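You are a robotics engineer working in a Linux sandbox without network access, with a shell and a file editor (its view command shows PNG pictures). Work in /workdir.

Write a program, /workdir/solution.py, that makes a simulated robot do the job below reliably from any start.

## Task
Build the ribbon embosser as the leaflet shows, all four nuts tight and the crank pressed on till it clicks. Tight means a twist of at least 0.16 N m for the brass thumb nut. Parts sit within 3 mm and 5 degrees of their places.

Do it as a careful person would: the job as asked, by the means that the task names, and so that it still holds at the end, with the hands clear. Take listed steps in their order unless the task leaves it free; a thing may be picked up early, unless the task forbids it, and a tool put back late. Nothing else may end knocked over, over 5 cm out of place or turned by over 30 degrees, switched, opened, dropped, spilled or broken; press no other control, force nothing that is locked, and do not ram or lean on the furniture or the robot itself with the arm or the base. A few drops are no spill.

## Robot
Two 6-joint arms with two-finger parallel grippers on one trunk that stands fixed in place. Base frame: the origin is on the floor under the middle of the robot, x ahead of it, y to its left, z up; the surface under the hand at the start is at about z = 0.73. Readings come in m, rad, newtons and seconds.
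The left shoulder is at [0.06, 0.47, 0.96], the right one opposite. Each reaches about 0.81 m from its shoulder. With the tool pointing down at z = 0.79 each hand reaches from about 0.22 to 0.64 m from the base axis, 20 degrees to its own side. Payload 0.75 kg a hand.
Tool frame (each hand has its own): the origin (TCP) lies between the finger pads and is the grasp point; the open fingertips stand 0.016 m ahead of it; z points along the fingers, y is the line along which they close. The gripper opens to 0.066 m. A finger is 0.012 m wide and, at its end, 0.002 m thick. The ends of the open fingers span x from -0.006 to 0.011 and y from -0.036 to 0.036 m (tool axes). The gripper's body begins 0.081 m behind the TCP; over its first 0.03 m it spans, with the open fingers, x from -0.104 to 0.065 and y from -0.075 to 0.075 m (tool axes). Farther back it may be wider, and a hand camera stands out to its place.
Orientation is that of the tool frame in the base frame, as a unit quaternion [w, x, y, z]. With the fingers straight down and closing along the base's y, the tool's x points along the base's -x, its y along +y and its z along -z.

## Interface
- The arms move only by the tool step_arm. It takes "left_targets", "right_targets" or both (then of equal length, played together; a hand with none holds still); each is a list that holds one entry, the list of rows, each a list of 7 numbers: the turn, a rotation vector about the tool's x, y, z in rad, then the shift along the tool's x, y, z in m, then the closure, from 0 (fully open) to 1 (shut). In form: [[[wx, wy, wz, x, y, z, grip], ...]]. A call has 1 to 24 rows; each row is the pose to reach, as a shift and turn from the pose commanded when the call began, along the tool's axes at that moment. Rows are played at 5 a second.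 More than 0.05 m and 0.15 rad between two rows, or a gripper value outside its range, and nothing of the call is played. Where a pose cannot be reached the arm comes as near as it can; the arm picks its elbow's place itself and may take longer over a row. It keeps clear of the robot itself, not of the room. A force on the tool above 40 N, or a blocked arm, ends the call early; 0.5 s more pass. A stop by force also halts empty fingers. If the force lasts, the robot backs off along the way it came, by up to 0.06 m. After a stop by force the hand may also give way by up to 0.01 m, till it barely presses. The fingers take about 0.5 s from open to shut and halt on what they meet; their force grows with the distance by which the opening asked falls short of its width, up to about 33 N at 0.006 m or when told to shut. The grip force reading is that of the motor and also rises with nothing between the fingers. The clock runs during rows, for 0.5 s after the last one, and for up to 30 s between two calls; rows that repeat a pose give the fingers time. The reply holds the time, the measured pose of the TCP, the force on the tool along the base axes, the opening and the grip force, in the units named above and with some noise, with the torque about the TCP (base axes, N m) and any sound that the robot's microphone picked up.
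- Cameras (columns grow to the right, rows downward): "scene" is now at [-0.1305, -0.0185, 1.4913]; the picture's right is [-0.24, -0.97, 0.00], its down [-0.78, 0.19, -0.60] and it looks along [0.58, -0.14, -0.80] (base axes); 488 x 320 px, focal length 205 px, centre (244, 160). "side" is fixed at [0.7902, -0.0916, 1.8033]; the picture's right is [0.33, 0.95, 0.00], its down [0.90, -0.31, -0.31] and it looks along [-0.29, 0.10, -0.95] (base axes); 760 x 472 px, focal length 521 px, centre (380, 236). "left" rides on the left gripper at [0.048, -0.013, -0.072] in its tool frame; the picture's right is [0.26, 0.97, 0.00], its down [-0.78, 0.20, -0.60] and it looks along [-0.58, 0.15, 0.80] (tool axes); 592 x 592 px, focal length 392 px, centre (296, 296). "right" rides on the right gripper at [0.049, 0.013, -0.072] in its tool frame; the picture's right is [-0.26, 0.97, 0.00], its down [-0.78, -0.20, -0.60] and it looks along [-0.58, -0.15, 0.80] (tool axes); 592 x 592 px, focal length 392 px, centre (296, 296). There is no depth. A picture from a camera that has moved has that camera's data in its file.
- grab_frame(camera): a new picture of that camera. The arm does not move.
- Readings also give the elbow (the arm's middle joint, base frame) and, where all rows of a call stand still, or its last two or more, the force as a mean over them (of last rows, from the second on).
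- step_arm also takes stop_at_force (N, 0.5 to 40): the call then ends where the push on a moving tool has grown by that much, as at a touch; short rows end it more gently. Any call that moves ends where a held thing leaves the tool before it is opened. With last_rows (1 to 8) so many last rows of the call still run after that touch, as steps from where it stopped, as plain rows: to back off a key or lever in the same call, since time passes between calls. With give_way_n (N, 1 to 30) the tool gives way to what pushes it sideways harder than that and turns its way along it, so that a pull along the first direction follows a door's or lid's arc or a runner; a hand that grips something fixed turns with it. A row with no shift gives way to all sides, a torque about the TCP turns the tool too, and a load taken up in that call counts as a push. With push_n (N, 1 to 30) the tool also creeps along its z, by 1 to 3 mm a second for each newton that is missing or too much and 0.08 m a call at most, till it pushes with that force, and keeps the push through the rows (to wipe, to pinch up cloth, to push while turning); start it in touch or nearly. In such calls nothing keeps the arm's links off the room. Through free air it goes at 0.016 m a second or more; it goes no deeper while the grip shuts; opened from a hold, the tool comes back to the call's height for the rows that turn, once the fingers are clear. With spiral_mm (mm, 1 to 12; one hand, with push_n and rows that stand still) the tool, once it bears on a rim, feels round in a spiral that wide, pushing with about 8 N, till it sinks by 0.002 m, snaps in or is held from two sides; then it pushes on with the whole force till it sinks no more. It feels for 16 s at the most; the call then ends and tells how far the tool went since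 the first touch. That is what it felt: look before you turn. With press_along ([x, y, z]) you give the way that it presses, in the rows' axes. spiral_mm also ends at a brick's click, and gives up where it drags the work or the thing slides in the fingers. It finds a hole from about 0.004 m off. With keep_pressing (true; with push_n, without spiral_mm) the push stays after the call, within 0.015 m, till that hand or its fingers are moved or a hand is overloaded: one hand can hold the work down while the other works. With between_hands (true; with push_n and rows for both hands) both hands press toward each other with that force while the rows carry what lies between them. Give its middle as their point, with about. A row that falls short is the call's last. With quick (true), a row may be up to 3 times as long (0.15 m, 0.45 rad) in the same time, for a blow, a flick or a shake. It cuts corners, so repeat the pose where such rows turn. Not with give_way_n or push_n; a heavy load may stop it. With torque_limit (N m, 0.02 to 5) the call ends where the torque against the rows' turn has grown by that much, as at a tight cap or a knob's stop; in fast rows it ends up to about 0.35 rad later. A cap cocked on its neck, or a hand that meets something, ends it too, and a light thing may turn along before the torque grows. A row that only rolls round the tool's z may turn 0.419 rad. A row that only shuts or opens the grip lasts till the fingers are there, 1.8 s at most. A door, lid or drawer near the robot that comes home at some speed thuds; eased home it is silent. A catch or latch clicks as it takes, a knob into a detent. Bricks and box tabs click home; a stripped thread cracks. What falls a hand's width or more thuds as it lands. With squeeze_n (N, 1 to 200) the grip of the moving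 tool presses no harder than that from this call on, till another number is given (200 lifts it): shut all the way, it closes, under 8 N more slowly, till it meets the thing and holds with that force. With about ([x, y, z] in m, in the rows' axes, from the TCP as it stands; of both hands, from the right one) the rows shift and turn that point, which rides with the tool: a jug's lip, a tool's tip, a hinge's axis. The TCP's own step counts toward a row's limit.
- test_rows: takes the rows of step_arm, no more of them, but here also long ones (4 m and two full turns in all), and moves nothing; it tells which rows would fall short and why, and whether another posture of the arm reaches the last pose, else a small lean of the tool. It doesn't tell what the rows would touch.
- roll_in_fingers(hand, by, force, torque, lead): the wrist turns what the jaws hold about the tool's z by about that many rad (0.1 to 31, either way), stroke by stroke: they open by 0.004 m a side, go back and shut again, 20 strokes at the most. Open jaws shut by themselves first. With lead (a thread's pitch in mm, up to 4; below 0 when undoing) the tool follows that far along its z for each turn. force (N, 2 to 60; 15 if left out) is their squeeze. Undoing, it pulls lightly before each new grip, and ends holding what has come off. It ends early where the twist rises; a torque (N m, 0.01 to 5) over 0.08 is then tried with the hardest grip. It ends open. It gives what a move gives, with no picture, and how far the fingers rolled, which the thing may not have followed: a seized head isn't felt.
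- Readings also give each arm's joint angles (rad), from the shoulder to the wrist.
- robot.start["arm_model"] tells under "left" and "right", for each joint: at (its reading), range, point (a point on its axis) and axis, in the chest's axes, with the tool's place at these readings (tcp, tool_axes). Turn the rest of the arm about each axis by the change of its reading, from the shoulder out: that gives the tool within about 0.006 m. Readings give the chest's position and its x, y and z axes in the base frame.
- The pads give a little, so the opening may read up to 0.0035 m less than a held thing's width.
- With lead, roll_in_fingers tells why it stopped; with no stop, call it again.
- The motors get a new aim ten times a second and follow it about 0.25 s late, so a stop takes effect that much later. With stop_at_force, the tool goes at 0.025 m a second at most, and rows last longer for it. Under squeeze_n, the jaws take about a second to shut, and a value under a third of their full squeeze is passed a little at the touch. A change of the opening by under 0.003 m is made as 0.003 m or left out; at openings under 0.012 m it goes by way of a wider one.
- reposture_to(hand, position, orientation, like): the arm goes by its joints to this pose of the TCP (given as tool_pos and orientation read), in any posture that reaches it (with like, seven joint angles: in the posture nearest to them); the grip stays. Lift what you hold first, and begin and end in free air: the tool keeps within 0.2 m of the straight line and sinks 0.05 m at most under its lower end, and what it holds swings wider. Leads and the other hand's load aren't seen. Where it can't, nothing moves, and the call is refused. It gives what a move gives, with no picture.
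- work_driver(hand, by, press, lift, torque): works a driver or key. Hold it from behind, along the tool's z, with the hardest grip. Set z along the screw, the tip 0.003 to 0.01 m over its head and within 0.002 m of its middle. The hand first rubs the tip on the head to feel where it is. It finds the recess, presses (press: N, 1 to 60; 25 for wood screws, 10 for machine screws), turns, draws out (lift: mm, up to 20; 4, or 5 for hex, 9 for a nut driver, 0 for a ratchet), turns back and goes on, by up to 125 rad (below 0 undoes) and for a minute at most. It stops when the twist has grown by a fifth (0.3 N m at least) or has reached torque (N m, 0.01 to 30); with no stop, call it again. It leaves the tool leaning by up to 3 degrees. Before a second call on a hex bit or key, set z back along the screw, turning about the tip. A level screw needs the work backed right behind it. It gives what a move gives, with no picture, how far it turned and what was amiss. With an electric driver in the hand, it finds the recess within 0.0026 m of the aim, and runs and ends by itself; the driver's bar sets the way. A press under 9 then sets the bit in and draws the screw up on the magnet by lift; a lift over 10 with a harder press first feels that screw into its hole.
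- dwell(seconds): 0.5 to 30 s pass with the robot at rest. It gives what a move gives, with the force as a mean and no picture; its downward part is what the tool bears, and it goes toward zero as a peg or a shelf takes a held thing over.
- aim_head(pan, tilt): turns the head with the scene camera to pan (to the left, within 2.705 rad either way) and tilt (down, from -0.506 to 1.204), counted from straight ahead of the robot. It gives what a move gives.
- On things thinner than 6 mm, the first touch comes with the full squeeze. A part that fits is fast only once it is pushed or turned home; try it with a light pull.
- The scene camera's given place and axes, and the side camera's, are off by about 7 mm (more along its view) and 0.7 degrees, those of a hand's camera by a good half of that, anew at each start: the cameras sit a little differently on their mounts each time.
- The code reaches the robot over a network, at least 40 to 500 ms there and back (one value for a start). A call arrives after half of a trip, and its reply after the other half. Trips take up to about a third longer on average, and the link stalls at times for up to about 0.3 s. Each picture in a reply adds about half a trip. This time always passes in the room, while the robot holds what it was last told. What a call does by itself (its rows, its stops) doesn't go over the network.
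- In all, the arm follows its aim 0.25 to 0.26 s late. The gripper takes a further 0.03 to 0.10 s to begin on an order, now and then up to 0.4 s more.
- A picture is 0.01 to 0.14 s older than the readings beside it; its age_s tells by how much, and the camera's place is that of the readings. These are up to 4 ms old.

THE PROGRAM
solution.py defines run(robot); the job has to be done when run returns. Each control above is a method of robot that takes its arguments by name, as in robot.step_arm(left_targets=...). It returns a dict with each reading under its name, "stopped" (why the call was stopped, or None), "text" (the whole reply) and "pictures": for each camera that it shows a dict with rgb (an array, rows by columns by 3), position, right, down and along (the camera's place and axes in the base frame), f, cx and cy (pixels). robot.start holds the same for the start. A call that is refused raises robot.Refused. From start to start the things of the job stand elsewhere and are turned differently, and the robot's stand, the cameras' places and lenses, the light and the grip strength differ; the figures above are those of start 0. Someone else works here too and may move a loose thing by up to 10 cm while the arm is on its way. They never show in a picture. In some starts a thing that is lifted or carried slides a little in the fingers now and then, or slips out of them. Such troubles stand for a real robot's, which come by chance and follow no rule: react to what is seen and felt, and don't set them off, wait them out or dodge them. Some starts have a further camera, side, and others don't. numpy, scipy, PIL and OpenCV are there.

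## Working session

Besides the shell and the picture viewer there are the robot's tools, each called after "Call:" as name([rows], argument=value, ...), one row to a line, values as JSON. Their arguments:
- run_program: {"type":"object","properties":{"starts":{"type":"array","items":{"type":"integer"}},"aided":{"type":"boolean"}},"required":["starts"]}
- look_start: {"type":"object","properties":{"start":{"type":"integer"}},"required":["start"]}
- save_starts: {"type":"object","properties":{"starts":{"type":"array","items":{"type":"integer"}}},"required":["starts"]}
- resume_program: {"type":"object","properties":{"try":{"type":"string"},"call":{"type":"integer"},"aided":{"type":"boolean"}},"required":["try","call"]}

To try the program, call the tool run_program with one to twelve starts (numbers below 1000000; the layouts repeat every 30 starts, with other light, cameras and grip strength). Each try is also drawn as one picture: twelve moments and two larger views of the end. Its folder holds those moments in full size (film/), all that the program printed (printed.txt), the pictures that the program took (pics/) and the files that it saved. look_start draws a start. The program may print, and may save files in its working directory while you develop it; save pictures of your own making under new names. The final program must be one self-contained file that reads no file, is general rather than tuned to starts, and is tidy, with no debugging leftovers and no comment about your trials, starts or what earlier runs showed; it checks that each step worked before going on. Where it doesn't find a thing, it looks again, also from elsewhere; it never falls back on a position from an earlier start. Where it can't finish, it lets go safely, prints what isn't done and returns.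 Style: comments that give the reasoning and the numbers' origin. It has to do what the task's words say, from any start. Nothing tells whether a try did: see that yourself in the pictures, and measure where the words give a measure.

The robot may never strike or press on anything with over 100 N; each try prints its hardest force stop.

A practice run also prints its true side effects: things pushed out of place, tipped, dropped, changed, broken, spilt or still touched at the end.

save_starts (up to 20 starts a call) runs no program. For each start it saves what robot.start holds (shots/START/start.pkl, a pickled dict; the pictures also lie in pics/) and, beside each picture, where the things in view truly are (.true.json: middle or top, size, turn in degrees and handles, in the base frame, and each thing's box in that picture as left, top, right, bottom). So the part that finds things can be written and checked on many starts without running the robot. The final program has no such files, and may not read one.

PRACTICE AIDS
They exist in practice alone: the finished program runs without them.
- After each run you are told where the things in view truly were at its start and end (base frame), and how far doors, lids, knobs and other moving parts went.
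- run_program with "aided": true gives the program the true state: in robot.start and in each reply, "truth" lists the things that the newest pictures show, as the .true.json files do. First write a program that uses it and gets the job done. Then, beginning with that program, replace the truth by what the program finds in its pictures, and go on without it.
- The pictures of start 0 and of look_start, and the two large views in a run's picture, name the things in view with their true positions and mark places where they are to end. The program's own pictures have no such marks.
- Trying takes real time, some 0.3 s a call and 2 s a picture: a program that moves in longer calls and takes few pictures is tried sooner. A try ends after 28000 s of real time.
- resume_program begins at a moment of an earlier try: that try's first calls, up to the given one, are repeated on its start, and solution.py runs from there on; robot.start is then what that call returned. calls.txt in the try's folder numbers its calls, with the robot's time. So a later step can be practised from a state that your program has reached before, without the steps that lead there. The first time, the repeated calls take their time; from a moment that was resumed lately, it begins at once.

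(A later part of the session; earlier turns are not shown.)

```bash
cd /workdir; cat src/a_base.py src/b_solid.py src/e_kit.py
```

```text
import copy
import itertools

import cv2
import numpy as np
from scipy.linalg import block_diag
from scipy.optimize import least_squares
from scipy.spatial import ConvexHull
from scipy.spatial.distance import cdist
from scipy.spatial.transform import Rotation

MM = 0.001
DEG = np.pi / 180
X, Y, Z = np.eye(3)


# ---------------------------------------------------------------- poses (4 x 4 matrices)

def pose(position=(0, 0, 0), axes=None):
    T = np.eye(4)
    T[:3, 3] = position
    if axes is not None:
        T[:3, :3] = axes
    return T


def turn(vector, about=(0, 0, 0)):
    """The turn by a rotation vector round a point."""
    R = cv2.Rodrigues(np.asarray(vector, float))[0]
    return pose(about - R @ about, R)


def spins(axis, angles):
    """A stack of turns round the x, y or z axis (0, 1 or 2)."""
    i, j = (axis + 1) % 3, (axis + 2) % 3
    T = np.tile(np.eye(4), np.shape(angles) + (1, 1))
    T[..., i, i] = T[..., j, j] = np.cos(angles)
    T[..., j, i] = np.sin(angles)
    T[..., i, j] = -T[..., j, i]
    return T


def inv(T):
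    return pose(-T[:3, :3].T @ T[:3, 3], T[:3, :3].T)


def apply(T, points):
    """Points moved by a pose, or by each pose of a stack."""
    shift = T[:3, 3] if T.ndim == 2 else T[..., None, :3, 3]
    return points @ np.swapaxes(T[..., :3, :3], -1, -2) + shift


def to_twist(T):
    """Rotation vector and shift, in the order that step_arm's rows have them."""
    return np.r_[Rotation.from_matrix(T[:3, :3]).as_rotvec(), T[:3, 3]]


def from_twist(v):
    return pose(v[3:]) @ turn(v[:3])


def between(A, B, share):
    return A @ from_twist(to_twist(inv(A) @ B) * share)


def apart(A, B):
    """Distance and angle between two poses."""
    v = to_twist(inv(A) @ B)
    return np.linalg.norm(v[3:]), np.linalg.norm(v[:3])


def unit(v):
    return v / np.maximum(np.linalg.norm(v, axis=-1, keepdims=True), 1e-12)


def swing(a, b):
    """The rotation vector of the shortest turn that takes direction a to direction b."""
    axis = np.cross(a, b) + 1e-9 * np.cross(a, np.roll(a, 1))       # any axis will do for opposites
    return unit(axis) * np.arctan2(np.linalg.norm(axis), np.dot(a, b))


def nearest_rotation(M):
    u, _, vt = np.linalg.svd(M)
    return u @ vt


# ---------------------------------------------------------------- solids
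# A piece is a closed surface: an array of triangles in mm, anticlockwise from outside.

def skin(rings, closed=False):
    """Triangles between successive rings of points."""
    a = np.asarray(rings, float)
    b = np.roll(a, -1, 0)
    if not closed:
        a, b = a[:-1], b[:-1]
    a2, b2 = np.roll(a, -1, 1), np.roll(b, -1, 1)
    return np.concatenate([np.stack([a, a2, b2], -2), np.stack([a, b2, b], -2)]).reshape(-1, 3, 3)


def loft(rings):
    """A body through a row of convex cross-sections, with flat ends."""
    rings = np.asarray(rings, float)
    ends = [np.broadcast_to(r.mean(0), r.shape) for r in (rings[0], rings[-1])]
    return skin([ends[0], *rings, ends[1]])


def block(half_x, half_y, z0, z1, at=(0, 0), bevel=0.0):
    """An upright box, its top edges bevelled if asked."""
    levels = [(z0, 0), (z1 - bevel, 0), (z1, bevel)] if bevel else [(z0, 0), (z1, 0)]
    return loft([[(at[0] + i * (half_x - b), at[1] + j * (half_y - b), z)
                  for i, j in ((1, 1), (-1, 1), (-1, -1), (1, -1))] for z, b in levels])


def slab(xs, lows, highs, y0, y1):
    """A profile, given by its lower and upper outline over x, drawn out along y."""
    return loft([[(x, y0, lo), (x, y1, lo), (x, y1, hi), (x, y0, hi)]
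                 for x, lo, hi in np.broadcast(xs, lows, highs)])


def turned(profile, at=(0, 0), sides=24):
    """A body turned round z from its (radius, z) outline, taken anticlockwise."""
    a = np.arange(sides) * 2 * np.pi / sides
    grow = 2 / (1 + np.cos(np.pi / sides))      # the polygon straddles the circle
    return skin([np.c_[at[0] + grow * r * np.cos(a), at[1] + grow * r * np.sin(a), np.full(sides, z)]
                 for r, z in profile], closed=profile[0][0] > 0)


def rod(radius, z0, z1, at=(0, 0), sides=24):
    return turned([(0, z0), (radius, z0), (radius, z1), (0, z1)], at, sides)


def along_y(piece):
    return apply(turn(-90 * DEG * X), piece)


def inside(triangles, points):
    """Which points lie within the closed surfaces, by the solid angle that these subtend."""
    total = np.zeros(len(points))
    for k in range(0, len(triangles), 64):
        a, b, c = unit(triangles[None, k:k + 64] - points[:, None, None]).transpose(2, 0, 1, 3)
        total += np.arctan2((a * np.cross(b, c)).sum(-1), 1 + (a * b + b * c + c * a).sum(-1)).sum(1)
    return total > np.pi


class Solid:
    """Pieces as the camera sees them: triangles that hide things, and points along the edges.

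    Holes are pieces turned inside out that only lend their edges.
    """

    def __init__(self, pieces, holes=(), spacing=1.0):
        pieces = [self._proper(p) for p in pieces]
        self.triangles = np.concatenate(pieces) * MM
        samples = []
        for k, piece in enumerate(pieces):
            s = self._edge_samples(piece, spacing)
            for other in pieces[:k] + pieces[k + 1:]:
                s = s[~self._swallowed(s, other)]
            samples.append(s)
        for hole in holes:
            s = self._edge_samples(self._proper(hole), spacing)
            samples.append(s[(s[:, 2] * s[:, 3]).sum(1) < 0.5])
        s = np.concatenate(samples)
        self.points, self.tangents, self.face_a, self.face_b = s[:, 0] * MM, s[:, 1], s[:, 2], s[:, 3]
        self.sharp = (self.face_a * self.face_b).sum(1) < np.cos(35 * DEG)
        self.spacing = spacing * MM
        self.corners = np.unique(self.triangles.reshape(-1, 3).round(6), axis=0)
        self.corners = self.corners[ConvexHull(self.corners).vertices]

    @staticmethod
    def _proper(piece):
        area = np.linalg.norm(np.cross(piece[:, 1] - piece[:, 0], piece[:, 2] - piece[:, 0]), axis=1)
        piece = piece[area > 1e-6]
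        return piece if np.linalg.det(piece).sum() > 0 else piece[:, ::-1]

    @staticmethod
    def _edge_samples(piece, spacing):
        """Rows of (point, tangent, one face's normal, the other's) wherever the surface bends."""
        normals = unit(np.cross(piece[:, 1] - piece[:, 0], piece[:, 2] - piece[:, 0]))
        faces, rows = {}, []
        for corners, normal in zip(piece.round(4).tolist(), normals):
            for a, b in zip(corners, corners[1:] + corners[:1]):
                faces.setdefault(tuple(sorted((tuple(a), tuple(b)))), []).append(normal)
        for (a, b), pair in faces.items():
            if len(pair) == 2 and pair[0] @ pair[1] < 0.999:
                a, way = np.array(a), np.subtract(b, a)
                n = max(1, round(np.linalg.norm(way) / spacing))
                row = np.tile([a, unit(way), *pair], (n, 1, 1))
                row[:, 0] += np.outer((np.arange(n) + 0.5) / n, way)
                rows.append(row)
        return np.concatenate(rows)

    @staticmethod
    def _swallowed(samples, other):
        """Edge points that lie within another piece, or flush with its surface."""
        p, a, b = samples[:, 0], samples[:, 2] * 0.02, samples[:, 3] * 0.02
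        near = np.all((p > other.min((0, 1)) - 0.1) & (p < other.max((0, 1)) + 0.1), 1)
        beside_a, beside_b, beyond = (inside(other, q[near]) for q in (p + a - b, p + b - a, p + a + b))
        near[near] = np.where(beyond, beside_a & beside_b, beside_a != beside_b)
        return near

    @staticmethod
    def joined(members):
        """One solid made of several, each given with its pose."""
        whole = copy.copy(members[0][0])
        for name in ("triangles", "points", "corners"):
            setattr(whole, name, np.concatenate([apply(T, getattr(s, name)) for s, T in members]))
        for name in ("tangents", "face_a", "face_b"):
            setattr(whole, name, np.concatenate([getattr(s, name) @ T[:3, :3].T for s, T in members]))
        whole.sharp = np.concatenate([s.sharp for s, _ in members])
        return whole

    def outline(self, eye):
        """Indices of the edge points that make a crease or a silhouette for an eye at that place."""
        ray = unit(eye - self.points)
        a, b = (ray * self.face_a).sum(1), (ray * self.face_b).sum(1)
        return np.flatnonzero((a * b < 0) | (self.sharp & (a > 0) & (b > 0)))


def hidden(points, triangles):
    """Which points are behind a triangle; all in the camera's frame."""
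    normals = np.cross(triangles[:, 1] - triangles[:, 0], triangles[:, 2] - triangles[:, 0])
    offset = (normals * triangles[:, 0]).sum(1)
    front = offset < 0
    triangles, normals, offset = triangles[front], normals[front], offset[front]
    points = (points - 0.4 * MM * unit(points)).astype(np.float32)      # a point doesn't hide itself
    covered = points @ normals.T.astype(np.float32) < offset.astype(np.float32)
    for k in range(3):
        covered &= points @ np.cross(triangles[:, k], triangles[:, k - 2]).T.astype(np.float32) <= 0
    return covered.any(1)


# ---------------------------------------------------------------- the kit
# Sizes in mm, fitted to close pictures. Every part's own axes are those of the frame when it is in
# its seat: x along the ribbon's way, y along the rollers, z up.

POST_Y, POST_TOP, STUD_X, STUD_TOP, SLOT_FLOOR = 62.0, 107.8, 24.0, 131.1, 24.9
BASE_TOP, SOCKET_X, SOCKET_TOP = 10.7, 46.1, 24.1
MAT_TOP, TABLE_TOP = -0.6, -9.6         # in the frame's own coordinates
MAT = (-210, 320, -319, 319)            # its least and greatest x and y


def frame_pieces():
    yield block(65.3, 81.6, 0, BASE_TOP, bevel=1.5)
    for j in (-1, 1):
        yield block(10, 8, BASE_TOP, SLOT_FLOOR, (0, j * POST_Y))
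        yield skin([[(j * SOCKET_X + a * x, b * y, z) for a, b in ((1, 1), (-1, 1), (-1, -1), (1, -1))]
                    for x, y, z in ((10.7, 16.2, BASE_TOP), (16, 20.1, BASE_TOP),
                                    (16, 20.1, SOCKET_TOP), (10.7, 16.2, SOCKET_TOP))], closed=True)
        for i in (-1, 1):
            yield block(10.95, 8, BASE_TOP, POST_TOP, (i * 20.95, j * POST_Y), bevel=2)
            yield turned([(0, POST_TOP), (2.85, POST_TOP), (2.85, STUD_TOP - 1.5), (1.65, STUD_TOP), (0, STUD_TOP)],
                         (i * STUD_X, j * POST_Y), sides=12)


def bearing_pieces(height, upper_groove, lower_groove):
    """A block between two flanges that straddle the posts, with half-round grooves for the shafts."""
    a = np.linspace(np.pi, 0, 9)
    depth = np.r_[0, 5.4 * np.sin(a), 0]
    return [slab(np.r_[-half, 5.4 * np.cos(a), half], depth * lower_groove, height - depth * upper_groove, y0, y1)
            for half, y0, y1 in ((14, -11.7, -8.66), (9.5, -8.66, 8.66), (14, 8.66, 11.7))]


def tube(bore, radius, height, sunk=1.2):
    """A ring, its bore countersunk at both ends."""
    return turned([(bore + sunk, 0), (radius, 0), (radius, height), (bore + sunk, height), (bore, height - sunk), (bore, sunk)])


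def roller_piece(right_end):
    return along_y(turned([(0, -right_end), (4.95, -right_end), (4.95, -47), (9, -47), (9, -34.8), (16.8, -34.8),
                           (16.8, 34.8), (9, 34.8), (9, 47), (4.95, 47), (4.95, 76.5), (0, 76.5)]))


def crank_pieces():
    """Hub, arm and handle; the bore opens to +y and the arm points along x."""
    a = np.linspace(0, np.pi / 2, 7)
    half = 10.7 * np.r_[np.sin(a), np.cos(a)]
    return [along_y(tube(5, 11, 18.3)), slab(np.r_[-10.7 * np.cos(a), 42 + 10.7 * np.sin(a)], -half, half, -5.4, 0),
            along_y(turned([(0, -39), (8.5, -39), (11, -36.5), (11, -6.4), (0, -6.4)])) + [42, 0, 0]]


def pinches(tips, closing, width, ahead, degrees, bite=0.0, cost=0.0):
    """Grips as (tool pose, width, cost), with the fingertips bite mm beyond a point.

    The fingers point along ahead, turned round the closing line by each of the angles.
    """
    for angle, y in itertools.product(degrees, (closing, -closing)):
        z = apply(turn(angle * DEG * closing), ahead)
        yield pose((np.array(tips) + bite * z) * MM, np.c_[np.cross(y, z), y, z]) @ pose(-TIP), width * MM, cost


def table_grips():
    """A feed table is gripped by a rail, for the frame is in the way of any grip across it."""
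    # From the side: one finger lies over the rail, its tip nearly on the plate, the other under the plate's edge.
    for pitch, x, angle in itertools.product(np.array([24, 30, 37, 45, 52]) * DEG, (-21, -11, 0, 11, 21),
                                             (-45, -30, -20, -14, -7, 0, 7, 14, 20, 30, 45)):
        ahead, closing = np.array([0, np.cos(pitch), -np.sin(pitch)]), np.array([0, np.sin(pitch), np.cos(pitch)])
        beyond = min(5.5 / np.sin(pitch + TAPER) - 4.9 * abs(np.sin(angle * DEG)), 8)     # past the rail's inner edge
        width = np.array([0, 4.6, 11]) @ closing
        if x * angle >= 0 or abs(x) < 20 or abs(angle) < 25:
            yield pinches(np.array([x, -31.4, 48.4]) - width / 2 * closing + beyond * ahead, closing, width, ahead, [angle],
                          cost=0.3 + abs(angle) / 80 + abs(x) / 60 + abs(pitch - 37 * DEG))
    # From above by the rail's two faces, or right across; and, for one that has tipped, by the plate or the foot.
    for x, angle in itertools.product((-15, 0, 15), range(-60, 61, 15)):
        yield pinches((x, 33.7, 43.2 + 4.9 * abs(np.sin(angle * DEG))), Y, 4.6, -Z, [angle], cost=0.8 + abs(angle) / 120)
    yield pinches((0, 0, 40), X, 48, -Z, range(-75, 76, 15), 4, cost=0.2)
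    yield pinches((17, 0, 39.9), Z, 5, -X, range(-45, 46, 15), cost=0.6)
    yield pinches((0, 0, 15), X, 20, Z, range(-60, 61, 15), cost=0.4)
    yield pinches((0, 0, 15), Y, 30, Z, range(-75, 76, 15), cost=0.4)


def half_turns(axis, centre=(0, 0, 0)):
    return np.array([np.eye(4), turn(np.pi * axis, np.array(centre) * MM)])


def combined(first, second):
    return (first[:, None] @ second).reshape(-1, 4, 4)


class Kind:
    """A sort of part: its shape, the turns that leave it looking the same, how it rests and is gripped."""

    def __init__(self, name, count, paint, painted, pieces, symmetries, grips, holes=()):
        """painted is the share of its picture that can be counted on to show its paint."""
        self.name, self.count, self.paint, self.painted = name, count, paint, painted
        self.solid, self.symmetries = Solid(pieces, holes), symmetries
        volumes = np.linalg.det(self.solid.triangles)
        self.middle = volumes @ self.solid.triangles.sum(1) / 4 / volumes.sum()
        self.radius = np.linalg.norm(self.solid.corners - self.middle, axis=1).max()
        self.points = thinned(self.solid.points, 6 * MM)
        kept, known = [], np.zeros((0, 4, 4))
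        for grip in itertools.chain(*grips):        # one grip stands for all that the symmetries make of it
            clear = cdist(apply(grip[0], BODY_POINTS), self.points).min() > 12 * MM
            if clear and not (np.abs(known - grip[0]).max((1, 2)) < 1e-4).any():
                kept.append(grip)
                known = np.r_[known, symmetries @ grip[0]]
        poses, self.widths, self.grip_costs = (np.array(column) for column in zip(*kept))
        self.grips = symmetries @ poses[:, None]    # by grip and symmetry
        self.rests = list(self._rests())
        self.least_area = painted * min(ConvexHull(apply(T, self.solid.corners)[:, :2]).volume for T in self.rests) / MM ** 2
        self.lyings = []                            # its axes in each rest, every 30 degrees, without look-alikes
        for T in combined(spins(2, np.arange(0, 360, 30) * DEG), np.array(self.rests)):
            if not any(((T @ symmetries)[:, :3, :3] * axes).sum((1, 2)).max() > 2.98 for axes in self.lyings):
                self.lyings.append(T[:3, :3])

    def _rests(self):
        """The poses in which it lies on the plane z = 0, with its middle over the origin."""
        planes, known = ConvexHull(self.solid.corners).equations, np.zeros((0, 3))
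        depths = -(planes[:, :3] @ self.middle + planes[:, 3])
        for k in np.argsort(planes[:, 2]):          # upright first
            down = planes[k, :3]
            stable = (planes[:, :3] @ (self.middle + depths[k] * down) + planes[:, 3]).max() < 0.01 * MM
            if stable and depths[k] < 2.5 * depths.min() and not (known @ down > np.cos(12 * DEG)).any():
                known = np.r_[known, self.symmetries[:, :3, :3] @ down]
                yield pose(depths[k] * Z) @ turn(swing(-down, Z)) @ pose(-self.middle)

    def nearest(self, T, other):
        """Of the poses that look like T, the one turned most like the other."""
        poses = T @ self.symmetries
        return poses[np.argmax((poses[:, :3, :3] * other[:3, :3]).sum((1, 2)))]


ROUND, COARSE = range(0, 360, 10), range(0, 360, 15)
SPINS = np.arange(24) * 15 * DEG


def bearing_grips(height, levels):
    """By the flat faces, which stay outside the posts, or by the ends of a flange, to stand it up."""
    return [*(pinches((0, 0, z), Y, 23.4, -Z, ROUND, cost=0.15 * k) for k, z in enumerate(levels)),
            pinches((0, 10.2, height / 2), X, 28, -Y, range(-60, 61, 10), 1, cost=0.5)]


def roller_grips():
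    """Round the drum, the tips well past its middle so that it can't drop out."""
    return [pinches((0, y, 0), X, 33, -Z, [angle], bite, cost=abs(angle) / 60 + cost) for angle in range(-50, 51, 10)
            for y, bite, cost in ((0, 7, 0), (0, 3.5, 0.4), (15, 3.5, 0.8))]


FRAME = Solid(list(frame_pieces()), spacing=1.5)
# What stands round the frame: the mat, the four cleats, and the leaflet that leans back by 32 degrees.
SURROUNDINGS = Solid([block((MAT[1] - MAT[0]) / 2, MAT[3], TABLE_TOP, MAT_TOP, ((MAT[0] + MAT[1]) / 2, 0)),
                      *(block(4.7, 25, MAT_TOP, 6, (i * 71.4, 0)) for i in (-1, 1)),
                      *(block(25, 4.7, MAT_TOP, 6, (0, j * 85.8)) for j in (-1, 1)),
                      slab(np.linspace(153, 320, 31), MAT_TOP, np.linspace(5, 272, 31), -208, 208)], spacing=20)
WHITE = Kind("white lower bearing", 2, "pale", 0.8, bearing_pieces(13.9, 1, 0), half_turns(Z), bearing_grips(13.9, (6.5,)))
BLACK = Kind("black middle bearing", 2, "black", 0.75, bearing_pieces(34, 1, 1), combined(half_turns(Z), half_turns(Y, (0, 0, 17))),
             bearing_grips(34, (17, 22)))
BLUE = Kind("blue upper bearing", 2, "blue", 0.7, bearing_pieces(13.7, 0, 1)
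            + [turned([(0, 13.7), (2.9, 13.7), (2.9, 24.6), (1.7, 25.8), (0, 25.8)], sides=16)],
            half_turns(Z), bearing_grips(13.7, (7.5,)))
PLAIN = Kind("black plain roller", 1, "black", 0.5, [roller_piece(76.5)], combined(spins(1, SPINS), half_turns(Z)), roller_grips())
BRASS = Kind("brass pattern roller", 1, "brass", 0.4, [roller_piece(98.4)], spins(1, SPINS), roller_grips())
SPRING = Kind("red spring", 2, "red", 0.65, [tube(3.4, 8.4, 19.8)], combined(spins(2, SPINS), half_turns(Y, (0, 0, 9.9))),
              [pinches((0, 0, z), Y, 17, -Z, ROUND, cost=cost) for z, cost in ((13, 0), (15.5, 0.15))])
BAR = Kind("bridge bar", 2, "pale", 0.75, [block(32.8, 8.8, 0, 10.4)], combined(half_turns(Z), half_turns(Y, (0, 0, 5.2))),
           [pinches((0, 0, 5.2), Y, 18, -Z, [a for a in ROUND if not 60 < a % 180 < 120]),
            pinches((0, 0, 5.2), Z, 11, Y, range(-45, 46, 15), cost=0.3)],
           holes=[rod(3.8, 0, 10.4, (i * STUD_X, 0)) for i in (-1, 1)])
NUT = Kind("thumb nut", 4, "brass", 0.55, [tube(3.2, 12.25, 12.6, sunk=0.1)], combined(spins(2, SPINS), half_turns(Y, (0, 0, 6.3))),
           [pinches((0, 0, 6.3), Y, 25, -Z, ROUND, 1)])
TRAY = Kind("feed table", 2, "pale", 0.8, [block(10.1, 15, 0, 37.4), block(23.8, 36, 37.4, 42.4)]
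            + [block(23.8, 2.3, 42.4, 48.4, (0, j * 33.7)) for j in (-1, 1)], half_turns(Z), table_grips())
CRANK = Kind("crank", 1, "teal", 0.15, crank_pieces(), np.eye(4)[None],
             [pinches((0, 9, 0), apply(turn(spin * DEG * Y), X), 22, apply(turn(spin * DEG * Y), -Z), [0], 4)
              for spin in COARSE if not 45 < spin < 135])
KINDS = (WHITE, BLACK, BLUE, PLAIN, BRASS, SPRING, BAR, NUT, TRAY, CRANK)
```

```bash
cd /workdir; cat src/c_view.py src/d_hand.py src/f_arm.py
```

```text
# ---------------------------------------------------------------- pictures

def sample(image, uv):
    uv = np.asarray(uv, np.float32)
    flat = cv2.remap(image, uv.reshape(len(uv), -1, 2), None, cv2.INTER_LINEAR, borderMode=cv2.BORDER_CONSTANT)
    return flat.reshape(uv.shape[:-1] + image.shape[2:])


class View:
    """A picture, its camera's pose, and what is known to block the sight."""

    def __init__(self, picture):
        self.rgb = np.asarray(picture["rgb"], np.float32)
        self.f = float(picture["f"])
        self.centre = np.array([picture["cx"], picture["cy"]]) - 0.5       # in pixel indices
        axes = np.array([picture[k] for k in ("right", "down", "along")], float).T
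        self.given = pose(picture["position"], nearest_rotation(axes))
        self.camera = self.given
        self.free = np.ones(self.rgb.shape[:2], np.float32)
        smooth = cv2.GaussianBlur(self.rgb, (0, 0), 0.8)
        self.dx, self.dy = (cv2.Scharr(smooth, -1, i, 1 - i) / 32 for i in (1, 0))
        # Most of a picture is plain, so the lower gradients tell its grain.
        self.grain = max(0.15, np.percentile(np.linalg.norm(self.dx[::3, ::3], axis=2), 40))
        self.edge_maps = {}

    def cut_out(self, points):
        """The part of the picture round some points, to be kept without the rest."""
        uv = self.pixel(points)
        (u0, v0), (u1, v1) = (np.maximum(corner, 0).astype(int) for corner in (uv.min(0) - 25, uv.max(0) + 25))
        part = copy.copy(self)
        part.rgb, part.dx, part.dy, part.free = (a[v0:v1, u0:u1].copy() for a in (self.rgb, self.dx, self.dy, self.free))
        part.centre, part.edge_maps = self.centre - [u0, v0], {}
        return part

    def project(self, points):
        """Pixels of points given in the camera's frame."""
        return points[..., :2] / np.maximum(points[..., 2:], 1e-3) * self.f + self.centre

    def pixel(self, points):
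        return self.project(apply(inv(self.camera), np.asarray(points, float)))

    def on_level(self, uv, z):
        """Where the rays through these pixels meet the level plane at height z."""
        uv = np.asarray(uv, float)
        rays = np.concatenate([(uv - self.centre) / self.f, np.ones(uv.shape[:-1] + (1,))], -1)
        rays = rays @ self.camera[:3, :3].T
        return self.camera[:3, 3] + rays * (z - self.camera[2, 3]) / np.minimum(rays[..., 2:], -1e-3)

    def cover(self, solid, T):
        """The mask of the pixels that a solid covers."""
        triangles = apply(inv(self.camera) @ T, solid.triangles)
        mask = np.zeros(self.free.shape, np.uint8)
        for corners in self.project(triangles[(triangles[..., 2] > 2 * MM).all(1)]):
            cv2.fillConvexPoly(mask, (corners * 8).round().astype(np.int32), 1, shift=3)
        return mask

    def edges(self, solid, T, others=(), pitch=3.0):
        """A solid's visible edge points and their tangents, in its own frame, some pitch pixels apart."""
        M = inv(self.camera) @ T
        index = solid.outline(inv(M)[:3, 3])
        p = apply(M, solid.points[index])
        uv = self.project(p)
        keep = (p[:, 2] > 10 * MM) & np.all((uv > 4) & (uv < np.array(self.free.shape[::-1]) - 5), 1)
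        if not keep.any():
            return np.zeros((0, 3)), np.zeros((0, 3))
        keep &= sample(self.free, uv) > 0.99
        # Thin out evenly: a point is kept with the share of the pitch that it stands for.
        t = solid.tangents[index] @ M[:3, :3].T
        length = np.linalg.norm(self.project(p + t * solid.spacing) - uv, axis=1)
        keep &= np.diff(np.floor(np.cumsum(np.minimum(length / pitch, 1) * keep)), prepend=0) > 0
        index, p = index[keep], p[keep]
        for other, place in ((solid, T), *others):
            keep = ~hidden(p, apply(inv(self.camera) @ place, other.triangles))
            index, p = index[keep], p[keep]
        return solid.points[index], solid.tangents[index]

    def edge_map(self, slack):
        """For each of eight directions, how much more edge runs that way than others within slack pixels."""
        if slack not in self.edge_maps:
            xx, yy, xy = (cv2.blur(cv2.transform(a * b, np.ones((1, 3))), (3, 3))
                          for a, b in ((self.dx, self.dx), (self.dy, self.dy), (self.dx, self.dy)))
            size = np.sqrt(np.hypot(xx - yy, 2 * xy))
            clear = np.maximum(size - self.grain, 0) * (size > 0.8 * cv2.dilate(size, np.ones((3, 3)))) * self.free
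            strength = clear / (clear + 4 * self.grain)
            cos, sin = ((xx - yy) / (size ** 2 + 1e-6), 2 * xy / (size ** 2 + 1e-6))
            wide = np.ones((2 * (slack // 2) + 1,) * 2)
            maps = np.array([cv2.GaussianBlur(cv2.dilate(
                strength * np.maximum(2.5 * (cos * float(np.cos(a)) + sin * float(np.sin(a))) - 1.5, 0), wide),
                (0, 0), slack / 2) for a in np.arange(8) * np.pi / 4])
            maps -= maps.mean(0)
            maps[:, [0, -1]] = maps[:, :, [0, -1]] = 0
            self.edge_maps[slack] = maps
        return self.edge_maps[slack]

    def edge_peaks(self, uv, normal, reach):
        """Offsets along the normals at which the picture has edges, and their strengths (0 to 1)."""
        steps = np.arange(-reach - 1, reach + 2)
        tangent = normal @ [[0, 1], [-1, 0]]
        at = (uv[:, None, None] + steps[:, None, None] * normal[:, None, None]
              + np.array([-1.5, 0, 1.5])[:, None] * tangent[:, None, None])
        dx, dy = sample(self.dx, at).mean(2), sample(self.dy, at).mean(2)
        across, along = (np.linalg.norm(dx * d[:, 0, None, None] + dy * d[:, 1, None, None], axis=2)
                         for d in (normal, tangent))
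        before, here, after = across[:, :-2], across[:, 1:-1], across[:, 2:]
        peak = (here >= before) & (here > after) & (sample(self.free, at[:, 1:-1, 1]) > 0.5)
        offset = steps[1:-1] + peak * 0.5 * (after - before) / np.maximum(2 * here - before - after, 1e-6)
        clear = np.maximum(here - 2 * along[:, 1:-1] - self.grain, 0) * peak
        return offset, clear / (clear + 3 * self.grain)


class Match:
    """The edges that a picture offers round the outline of a solid at a guessed pose."""

    def __init__(self, view, solid, T, others, reach, pitch=3.0):
        self.view = view
        self.points, self.tangents = view.edges(solid, T, others, pitch)
        if len(self.points):
            M = inv(view.camera) @ T
            self.uv = view.project(apply(M, self.points))
            ahead = view.project(apply(M, self.points + self.tangents * 0.1 * MM))
            self.normal = unit(ahead - self.uv) @ [[0, -1], [1, 0]]
            self.offsets, self.strengths = view.edge_peaks(self.uv, self.normal, int(np.ceil(reach)))

    def pull(self, T, aside, blur):
        """Each point's offset to the edges within about blur pixels, the trust in it, and the
        offset's derivatives by a twist of the solid and by the camera's being aside."""
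        M = inv(self.view.camera) @ T
        p = apply(M, self.points) + [*aside, 0]
        gap = self.offsets - ((self.view.project(p) - self.uv) * self.normal).sum(1)[:, None]
        w = self.strengths * np.exp(-0.5 * (gap / blur) ** 2)
        total = w.sum(1)
        slope = np.c_[self.normal, -(self.normal * p[:, :2]).sum(1) / p[:, 2]] * self.view.f / p[:, 2:]
        own = slope @ M[:3, :3]
        return ((w * gap).sum(1) / np.maximum(total, 1e-9), total / (total + 0.15),
                np.c_[np.cross(self.points, own), own], slope[:, :2])


def spread(T, shift, angle, axes=np.eye(3)):
    """Information matrix on a twist of T, from standard deviations along the given base axes."""
    B = np.kron(np.eye(2), axes.T @ T[:3, :3])
    return B.T @ np.diag(1 / np.r_[np.broadcast_to(angle, 3), np.broadcast_to(shift, 3)] ** 2) @ B


class Fit:
    """The pose at which a solid's edges lie on those of one or more pictures.

    It is drawn to the guess by the prior. The pictures' edges attract from reach pixels away at
    first, and from ever nearer. score is the share of the outline that ends up on an edge, and
    weakest is that share for the direction that does worst.
    Neighbouring points share their errors, so all together count as no more than worth points
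    that are each a pixel unsure.
    """

    def __init__(self, views, solid, guess, prior, others=(), reach=8.0, start=None, pitch=3.0, worth=25):
        T = guess if start is None else start
        self.score, self.weakest, self.count, self.information = 0.0, 0.0, 0, prior
        blur, asides = reach / 2, np.zeros((len(views), 2))
        firmness = 1 / (1.2 * MM if len(views) > 1 else 1e-6) ** 2      # by so much two pictures disagree
        while True:
            matches = {k: Match(v, solid, T, others, 2.5 * blur + 1 + 3 * (len(views) > 1), pitch) for k, v in enumerate(views)}
            seeing = [k for k, match in matches.items() if len(match.points)]
            if not seeing:
                break
            for _ in range(5):
                gap, trust, J, beside = zip(*(matches[k].pull(T, asides[k], blur) for k in seeing))
                gap, trust, J = np.concatenate(gap), np.concatenate(trust), np.c_[np.concatenate(J), block_diag(*beside)]
                w = trust / max(1.0, blur / 2) ** 2 / (1 + len(trust) / (worth * len(seeing)))
                information = block_diag(prior, firmness * np.eye(2 * len(seeing))) + (J.T * w) @ J
                back = np.r_[prior @ to_twist(inv(guess) @ T), firmness * asides[seeing].ravel()]
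                step = np.linalg.solve(information, J.T @ (w * gap) - back)
                T, self.information = T @ from_twist(step[:6]), information[:6, :6]
                asides[seeing] += step[6:].reshape(-1, 2)
            if blur <= 0.8:
                hits = trust * np.exp(-gap ** 2) / 0.85
                normals = np.concatenate([matches[k].normal for k in seeing])
                shares = np.linalg.solve(normals.T @ normals + 1e-3 * np.eye(2), (normals.T * hits) @ normals)
                self.score, self.weakest, self.count = hits.mean(), np.linalg.eigvals(shares).real.min(), len(hits)
                break
            blur = max(0.8, blur / 1.8)
        self.pose = T


DRAWS = np.random.default_rng(0).normal(size=(4000, 6)).astype(np.float32)


def scan(view, solid, guess, prior, others=(), slack=4, draws=2000):
    """Of random poses round a guess, the one whose outline meets most edges: (merit, pose)."""
    points, tangents = view.edges(solid, guess, others, pitch=slack + 1)
    if len(points) < 10:
        return 0.0, guess
    keep = np.linspace(0, len(points) - 1, min(len(points), 200)).astype(int)
    points, tangents = points[keep], tangents[keep]
    M = inv(view.camera) @ guess
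    p = apply(M, points)
    uv = view.project(p)
    way = view.project(apply(M, points + tangents * 0.1 * MM)) - uv
    direction = np.round(np.arctan2(way[:, 0], -way[:, 1]) * 8 / np.pi).astype(np.int32) % 8
    twists = DRAWS[:draws] @ np.linalg.cholesky(np.linalg.inv(prior)).T.astype(np.float32)
    maps = view.edge_map(slack)
    index = direction
    for k, size in ((1, maps.shape[1]), (0, maps.shape[2])):       # pixels move linearly with small twists
        slope = (M[k, :3] - p[:, k, None] / p[:, 2:] * M[2, :3]) * view.f / p[:, 2:]
        moved = twists @ np.c_[np.cross(points, slope), slope].T.astype(np.float32) + (uv[:, k] + 0.5).astype(np.float32)
        index = index * size + np.clip(moved, 0, size - 1).astype(np.int32)
    merit = maps.take(index).mean(1)
    return float(merit.max()), guess @ from_twist(twists[merit.argmax()].astype(float))


def find(view, solid, guess, prior, others=(), slack=4, worth=25):
    """A fit that also succeeds when the guess is many pixels off."""
    rough = scan(view, solid, guess, prior / 1.5, others, 2 * slack)[1]
    finer = scan(view, solid, rough, prior * 6, others, slack)[1]
    fits = [Fit([view], solid, guess, prior, others, reach=1.5 * slack, start=start, worth=worth) for start in (finer, guess)]
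    return max(fits, key=lambda fit: fit.score)


# ---------------------------------------------------------------- the hand
# Sizes in mm in the tool frame, measured on the hand cameras' own pictures of the hands.

FULL_OPENING = 66 * MM
TIP = np.array([3.2, 0, 16.1]) * MM     # middle of the line in which the shut fingertips meet
TAPER = 0.1                             # the inner faces draw apart towards the palm: only the tips pinch


def finger_pieces():
    """The finger on the +y side when shut: two struts that meet in the tip, a bulge and a foot."""
    def ring(x0, x1, z):
        back = 16.1 - z
        inner, outer = TAPER * back, 2.2 + 0.42 * min(back, 57.6)
        return [(x0, inner, z), (x1, inner, z), (x1, outer, z), (x0, outer, z)]

    front, rear = (lambda z: 8.1 + 0.2 * (16.1 - z)), (lambda z: -1.7 - 0.363 * (16.1 - z))
    arc = np.linspace(-88, 88, 12) * DEG
    return [loft([ring(front(z) - 9.8, front(z), z) for z in (-41.5, 16.1)]),
            loft([ring(rear(z), rear(z) + 10, z) for z in (-63.5, -41.5, 16.1)]),
            loft([ring(13.9, 14.9 + 10.2 * np.cos(a), -48.5 + 10.2 * np.sin(a)) for a in arc]),
            loft([ring(-19, 17.8, z) for z in (-76.5, -55.3)])]


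FINGERS = [Solid([piece * [1, side, 1] for piece in finger_pieces()]) for side in (1, -1)]


def fingers(opening):
    return Solid.joined([(finger, pose(side * opening / 2 * Y)) for finger, side in zip(FINGERS, (1, -1))])


def thinned(points, cell):
    """One point of each cube of that size."""
    return points[np.unique(np.floor(points / cell), axis=0, return_index=True)[1]]


def box_points(*ranges):
    """Points 12 mm or less apart on the faces of a box."""
    axes = [np.linspace(lo, hi, int(np.ceil((hi - lo) / 12)) + 1) for lo, hi in ranges]
    points = np.array(list(itertools.product(*axes)))
    return points[((points == points.min(0)) | (points == points.max(0))).any(1)] * MM


def finger_points(opening):
    """Points on both fingers, densest towards the tips, for keeping them clear of things."""
    one = FINGER_POINTS + opening / 2 * Y
    return np.r_[one, one * [1, -1, 1]]


FINGER_POINTS = np.r_[thinned(FINGERS[0].points[FINGERS[0].points[:, 2] > 0], 3 * MM),
                      thinned(FINGERS[0].points[FINGERS[0].points[:, 2] <= 0], 7 * MM)]
# Slide rail, motor, the hand camera on its bracket, a depth camera on the other side, and the wrist.
BODY_POINTS = np.r_[box_points((-17, 19), (-74, 74), (-95, -73)), box_points((-28, 17), (-22, 22), (-132, -95)),
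                    box_points((42, 66), (-26, 26), (-94, -70)), box_points((-106, -58), (-22, 22), (-132, -96)),
                    box_points((-30, 30), (-30, 30), (-230, -140))[::2]]
# The cameras' poses in the tool frame (twists), the mean over many calibrations.
CAMERA_MOUNTS = {"left": (-0.54339, -0.41818, 1.264, 0.04828, -0.01286, -0.07364),
                 "right": (-0.44767, -0.58243, 1.75926, 0.04822, 0.01273, -0.07284)}


# ---------------------------------------------------------------- the arms
# Joints: waist, shoulder, elbow, forearm roll, wrist pitch, wrist roll. Lengths and ranges are those
# of robot.start["arm_model"], the ranges less a margin for the commands' lead.

UPPER_ARM, FOREARM, HAND = np.array([0.0595, 0, 0.3]), 0.3, 0.1998
LOWEST = np.array([-3.0, -1.7, 0.45, -2.95, 0.15, -2.98])      # short of a straight elbow and wrist
HIGHEST = np.array([3.0, 1.205, 3.0, 2.95, 2.1, 2.98])
FAST, SLOW, GENTLE = 35 * MM, 10 * MM, 3 * MM                   # a row's length, at five rows a second
STIFFNESS = np.array([65, 240, 240, 50, 50, 12.0])            # N m / rad, from torque readings against lag


class Trouble(Exception):
    """Something didn't go as planned; whoever catches this looks again and tries anew."""


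def strain(q):
    """A cost for postures near the ends of the joints' ranges, infinite beyond them."""
    room = np.minimum(q - LOWEST, HIGHEST - q)
    cost = (np.clip(1 - room / [0.2, 0.1, 0.35, 0.3, 0.35, 0.2], 0, 1) ** 2).sum(-1)
    return np.where((room >= 0).all(-1), cost, np.inf)


class Arm:
    """Poses are where the tool truly is: the readings with the calibrated errors taken out."""

    def __init__(self, robot, side):
        self.robot, self.side, self.sign = robot, side, 1 if side == "left" else -1
        chest = pose(robot.start["chest position"], np.array(robot.start["chest axes"]).T)
        self.shoulder = chest @ pose(robot.start["arm_model"][side]["point"][1])
        self.errors = np.zeros(12)          # offsets of the six joints, then a twist of the fingers
        self.mount = from_twist(np.array(CAMERA_MOUNTS[side]))
        self.trim = np.zeros((2, 6))        # what has been learnt about sag and friction, see lead
        self.push = np.zeros(6)             # where each command stands in its joint's play, -1 to 1
        self.opening, self.held, self.last_view = FULL_OPENING, None, None
        self.read(robot.start)
        self.command = self.aim = self.q
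        self.stated_mount = inv(self.by_readings(self.q)) @ View(robot.start["pictures"][side]).given

    def by_readings(self, q):
        q = np.moveaxis(q, -1, 0)
        return (self.shoulder @ spins(2, q[0]) @ spins(1, q[1]) @ pose(UPPER_ARM) @ spins(1, q[2]) @ pose(FOREARM * Z)
                @ spins(2, q[3]) @ spins(1, q[4]) @ spins(2, q[5]) @ pose(HAND * Z))

    def readings_for(self, T):
        """The joint readings for a pose, elbow up; out of reach, the elbow comes out straight."""
        T = inv(self.shoulder) @ T
        x, y, z = np.moveaxis(T[..., :3, 3] - HAND * T[..., :3, 2], -1, 0)
        upper, kink = np.linalg.norm(UPPER_ARM), np.arctan2(UPPER_ARM[0], UPPER_ARM[2])
        bend = np.arccos(np.clip((x * x + y * y + z * z - upper ** 2 - FOREARM ** 2) / (2 * upper * FOREARM), -1, 1))
        waist = np.arctan2(y, x)
        lean = np.arctan2(np.hypot(x, y), z) - np.arctan2(FOREARM * np.sin(bend), upper + FOREARM * np.cos(bend))
        W = spins(1, -lean - bend) @ spins(2, -waist) @ T
        return np.stack([waist, lean - kink, bend + kink, np.arctan2(W[..., 1, 2], W[..., 0, 2]),
                         np.arccos(np.clip(W[..., 2, 2], -1, 1)), np.arctan2(W[..., 2, 1], -W[..., 2, 0])], -1)

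    def tool(self, q, errors=None):
        errors = self.errors if errors is None else errors
        return self.by_readings(q + errors[:6]) @ from_twist(errors[6:])

    def joints(self, T):
        q = self.readings_for(T @ inv(from_twist(self.errors[6:]))) - self.errors[:6]
        q[..., 2] -= 1.0 * (q[..., 2] + self.errors[2] < 0.2)         # keep what is out of reach out of range
        return (q + np.pi) % (2 * np.pi) - np.pi

    @property
    def pose(self):
        return self.tool(self.q)

    def read(self, reply):
        # The position is read more finely than the joints, and these more finely than the quaternion.
        q = np.array(reply[self.side + "_joint angles"])[[0, 1, 3, 4, 5, 6]]
        q[[0, 3, 5]] *= -self.sign
        self.q = self.readings_for(pose(reply[self.side + "_tool_pos"], self.by_readings(q)[:3, :3]))
        self.width = reply[self.side + "_gripper_width"]
        self.reply = reply

    def reposture(self, q):
        """Goes to a posture by an absolute command, from which the relative ones then count."""
        T = self.by_readings(q)
        like = np.insert(q * np.where(np.isin(range(6), (0, 3, 5)), -self.sign, 1), 2, 0)
        self.read(self.robot.reposture_to(hand=self.side, position=T[:3, 3].tolist(), like=like.tolist(),
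                                          orientation=np.roll(Rotation.from_matrix(T[:3, :3]).as_quat(), 1).tolist()))
        self.command = self.aim = q

    def divided(self, path, step, angle):
        """A joint path with points put in, so that the tool moves and turns no more than that between two."""
        fine = [path[0]]
        for a, b in zip(path, path[1:]):
            poses = self.by_readings(np.linspace(a, b, 5))
            moves = np.array([apart(A, B) for A, B in zip(poses, poses[1:])]).max(0) * 4
            fine += list(np.linspace(a, b, int(np.ceil(max(moves[0] / step, moves[1] / angle, 1))) + 1)[1:])
        return np.array(fine)

    def play(self, commands, **options):
        """Sends joint commands as rows. True if all were played."""
        commands = self.divided([self.command, *commands], 0.047, 0.14)[1:]
        grip = float(np.clip(1 - self.opening / FULL_OPENING, 0, 1))
        for k in range(0, len(commands), 24):
            origin = inv(self.by_readings(self.command))
            rows = [[*to_twist(origin @ T).tolist(), grip] for T in self.by_readings(commands[k:k + 24])]
            self.read(self.robot.step_arm(**{self.side + "_targets": [rows]}, **options))
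            self.command = commands[k:k + 24][-1]
            if self.reply["stopped"] or "out of reach" in self.reply["text"]:
                self.command = self.aim = self.q        # the robot now counts from where it is
                return False
        return True

    def lead(self, q):
        """What a command must add to a joint angle against sag, and against friction while it grows.

        Both were measured by moving the joints to and fro; the shoulder's grow with the reach.
        """
        reach = 0.306 * np.sin(q[1] + 0.196) + FOREARM * np.sin(q[1] + q[2])
        sag = [0, -37 * reach, -8.5 * np.sin(q[1] + q[2]), 6.5 * np.sin(q[3]) * np.sin(q[4]), 0, 0]
        return np.array([sag, [3.0, 4 + 24 * reach, 7.5, 3.0, 3.5, 3.0]]) * 1e-3 + self.trim

    def follow(self, *legs, free=True, **options):
        """Moves along joint paths, each given with the length of its rows.

        Friction acts like play in each joint, so the command leads in the direction of travel.
        What is still missing at the end of a move in free air goes to improve the lead.
        """
        commands, last = [], self.q
        for path, step in legs:
            for q in self.divided([last, *path], step, 4 * step)[1:]:
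                self.push = np.clip(self.push + (q - last) / 0.002, -1, 1)
                sag, friction = self.lead(q)
                commands.append(q + sag + self.push * friction)
                last = q
        self.aim = last
        done = self.play(commands + commands[-1:] * (len(commands) > 2), **options)
        if done and free:
            rest = np.clip(self.aim - self.q, -0.012, 0.012)
            limits = np.array([[6, 30, 25, 8, 12, 6], [1.5, 6, 4, 1.5, 2, 1.5]]) * 1e-3
            self.trim = np.clip(self.trim + [0.55 * rest, 0.15 * self.push * rest], -limits, limits)
        return done

    def line(self, T, start=None):
        """The joint path that takes the tool straight to a pose."""
        start = self.pose if start is None else start
        distance, angle = apart(start, T)
        shares = np.linspace(0, 1, int(max(distance / (8 * MM), angle / 0.06)) + 2)
        path = self.joints(np.array([between(start, T, share) for share in shares]))
        if (path < LOWEST - 0.06).any() or (path > HIGHEST + 0.02).any() or np.abs(np.diff(path, axis=0)).max() > 0.6:
            raise Trouble("a straight move would leave the %s arm's reach" % self.side)
        return path[1:]

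    def miss(self):
        """From the tool to where it is meant to be."""
        return self.tool(self.aim)[:3, 3] - self.pose[:3, 3]

    def slopes(self, q):
        """How fast the fingertips shift and turn with each joint: six rows of six."""
        T, moved = self.tool(q), self.tool(q + 1e-5 * np.eye(6))
        turns = Rotation.from_matrix(moved[:, :3, :3] @ T[:3, :3].T).as_rotvec()
        return np.c_[apply(moved, TIP[None])[:, 0] - apply(T, TIP), turns] / 1e-5

    def leaning(self, T, force, torque=(0, 0, 0), rows=4):
        """Commands under which the fingertips, held back at a pose, come to exert a force and a torque.

        Merely aiming beyond the pose would also push sideways, since the joints yield unequally.
        """
        self.aim = self.joints(T)
        bend = self.slopes(self.aim) @ np.r_[force, torque] / STIFFNESS
        sag, friction = self.lead(self.aim)
        self.push = np.clip(bend / friction, -1, 1)
        return list(np.linspace(self.command, self.aim + sag + self.push * friction + bend, rows + 1)[1:])

    def press(self, T, force, torque=(0, 0, 0)):
        return self.play(self.leaning(T, force, torque))

    def grip(self, opening, **options):
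        """Opens the fingers that far, or shuts them with 0."""
        self.opening = opening
        self.play([self.command] * 2, **options)

    def look(self):
        """A picture from the hand, with the calibrated pose of the camera and the fingers masked."""
        view = View(self.robot.grab_frame(camera=self.side)["pictures"][self.side])
        self.q = view.q = self.readings_for(view.given @ inv(self.stated_mount))
        view.camera = self.pose @ self.mount
        view.hand = fingers(self.width), self.pose
        view.free = 1.0 - cv2.dilate(view.cover(*view.hand), np.ones((7, 7))).astype(np.float32)
        self.last_view = view
        return view
```

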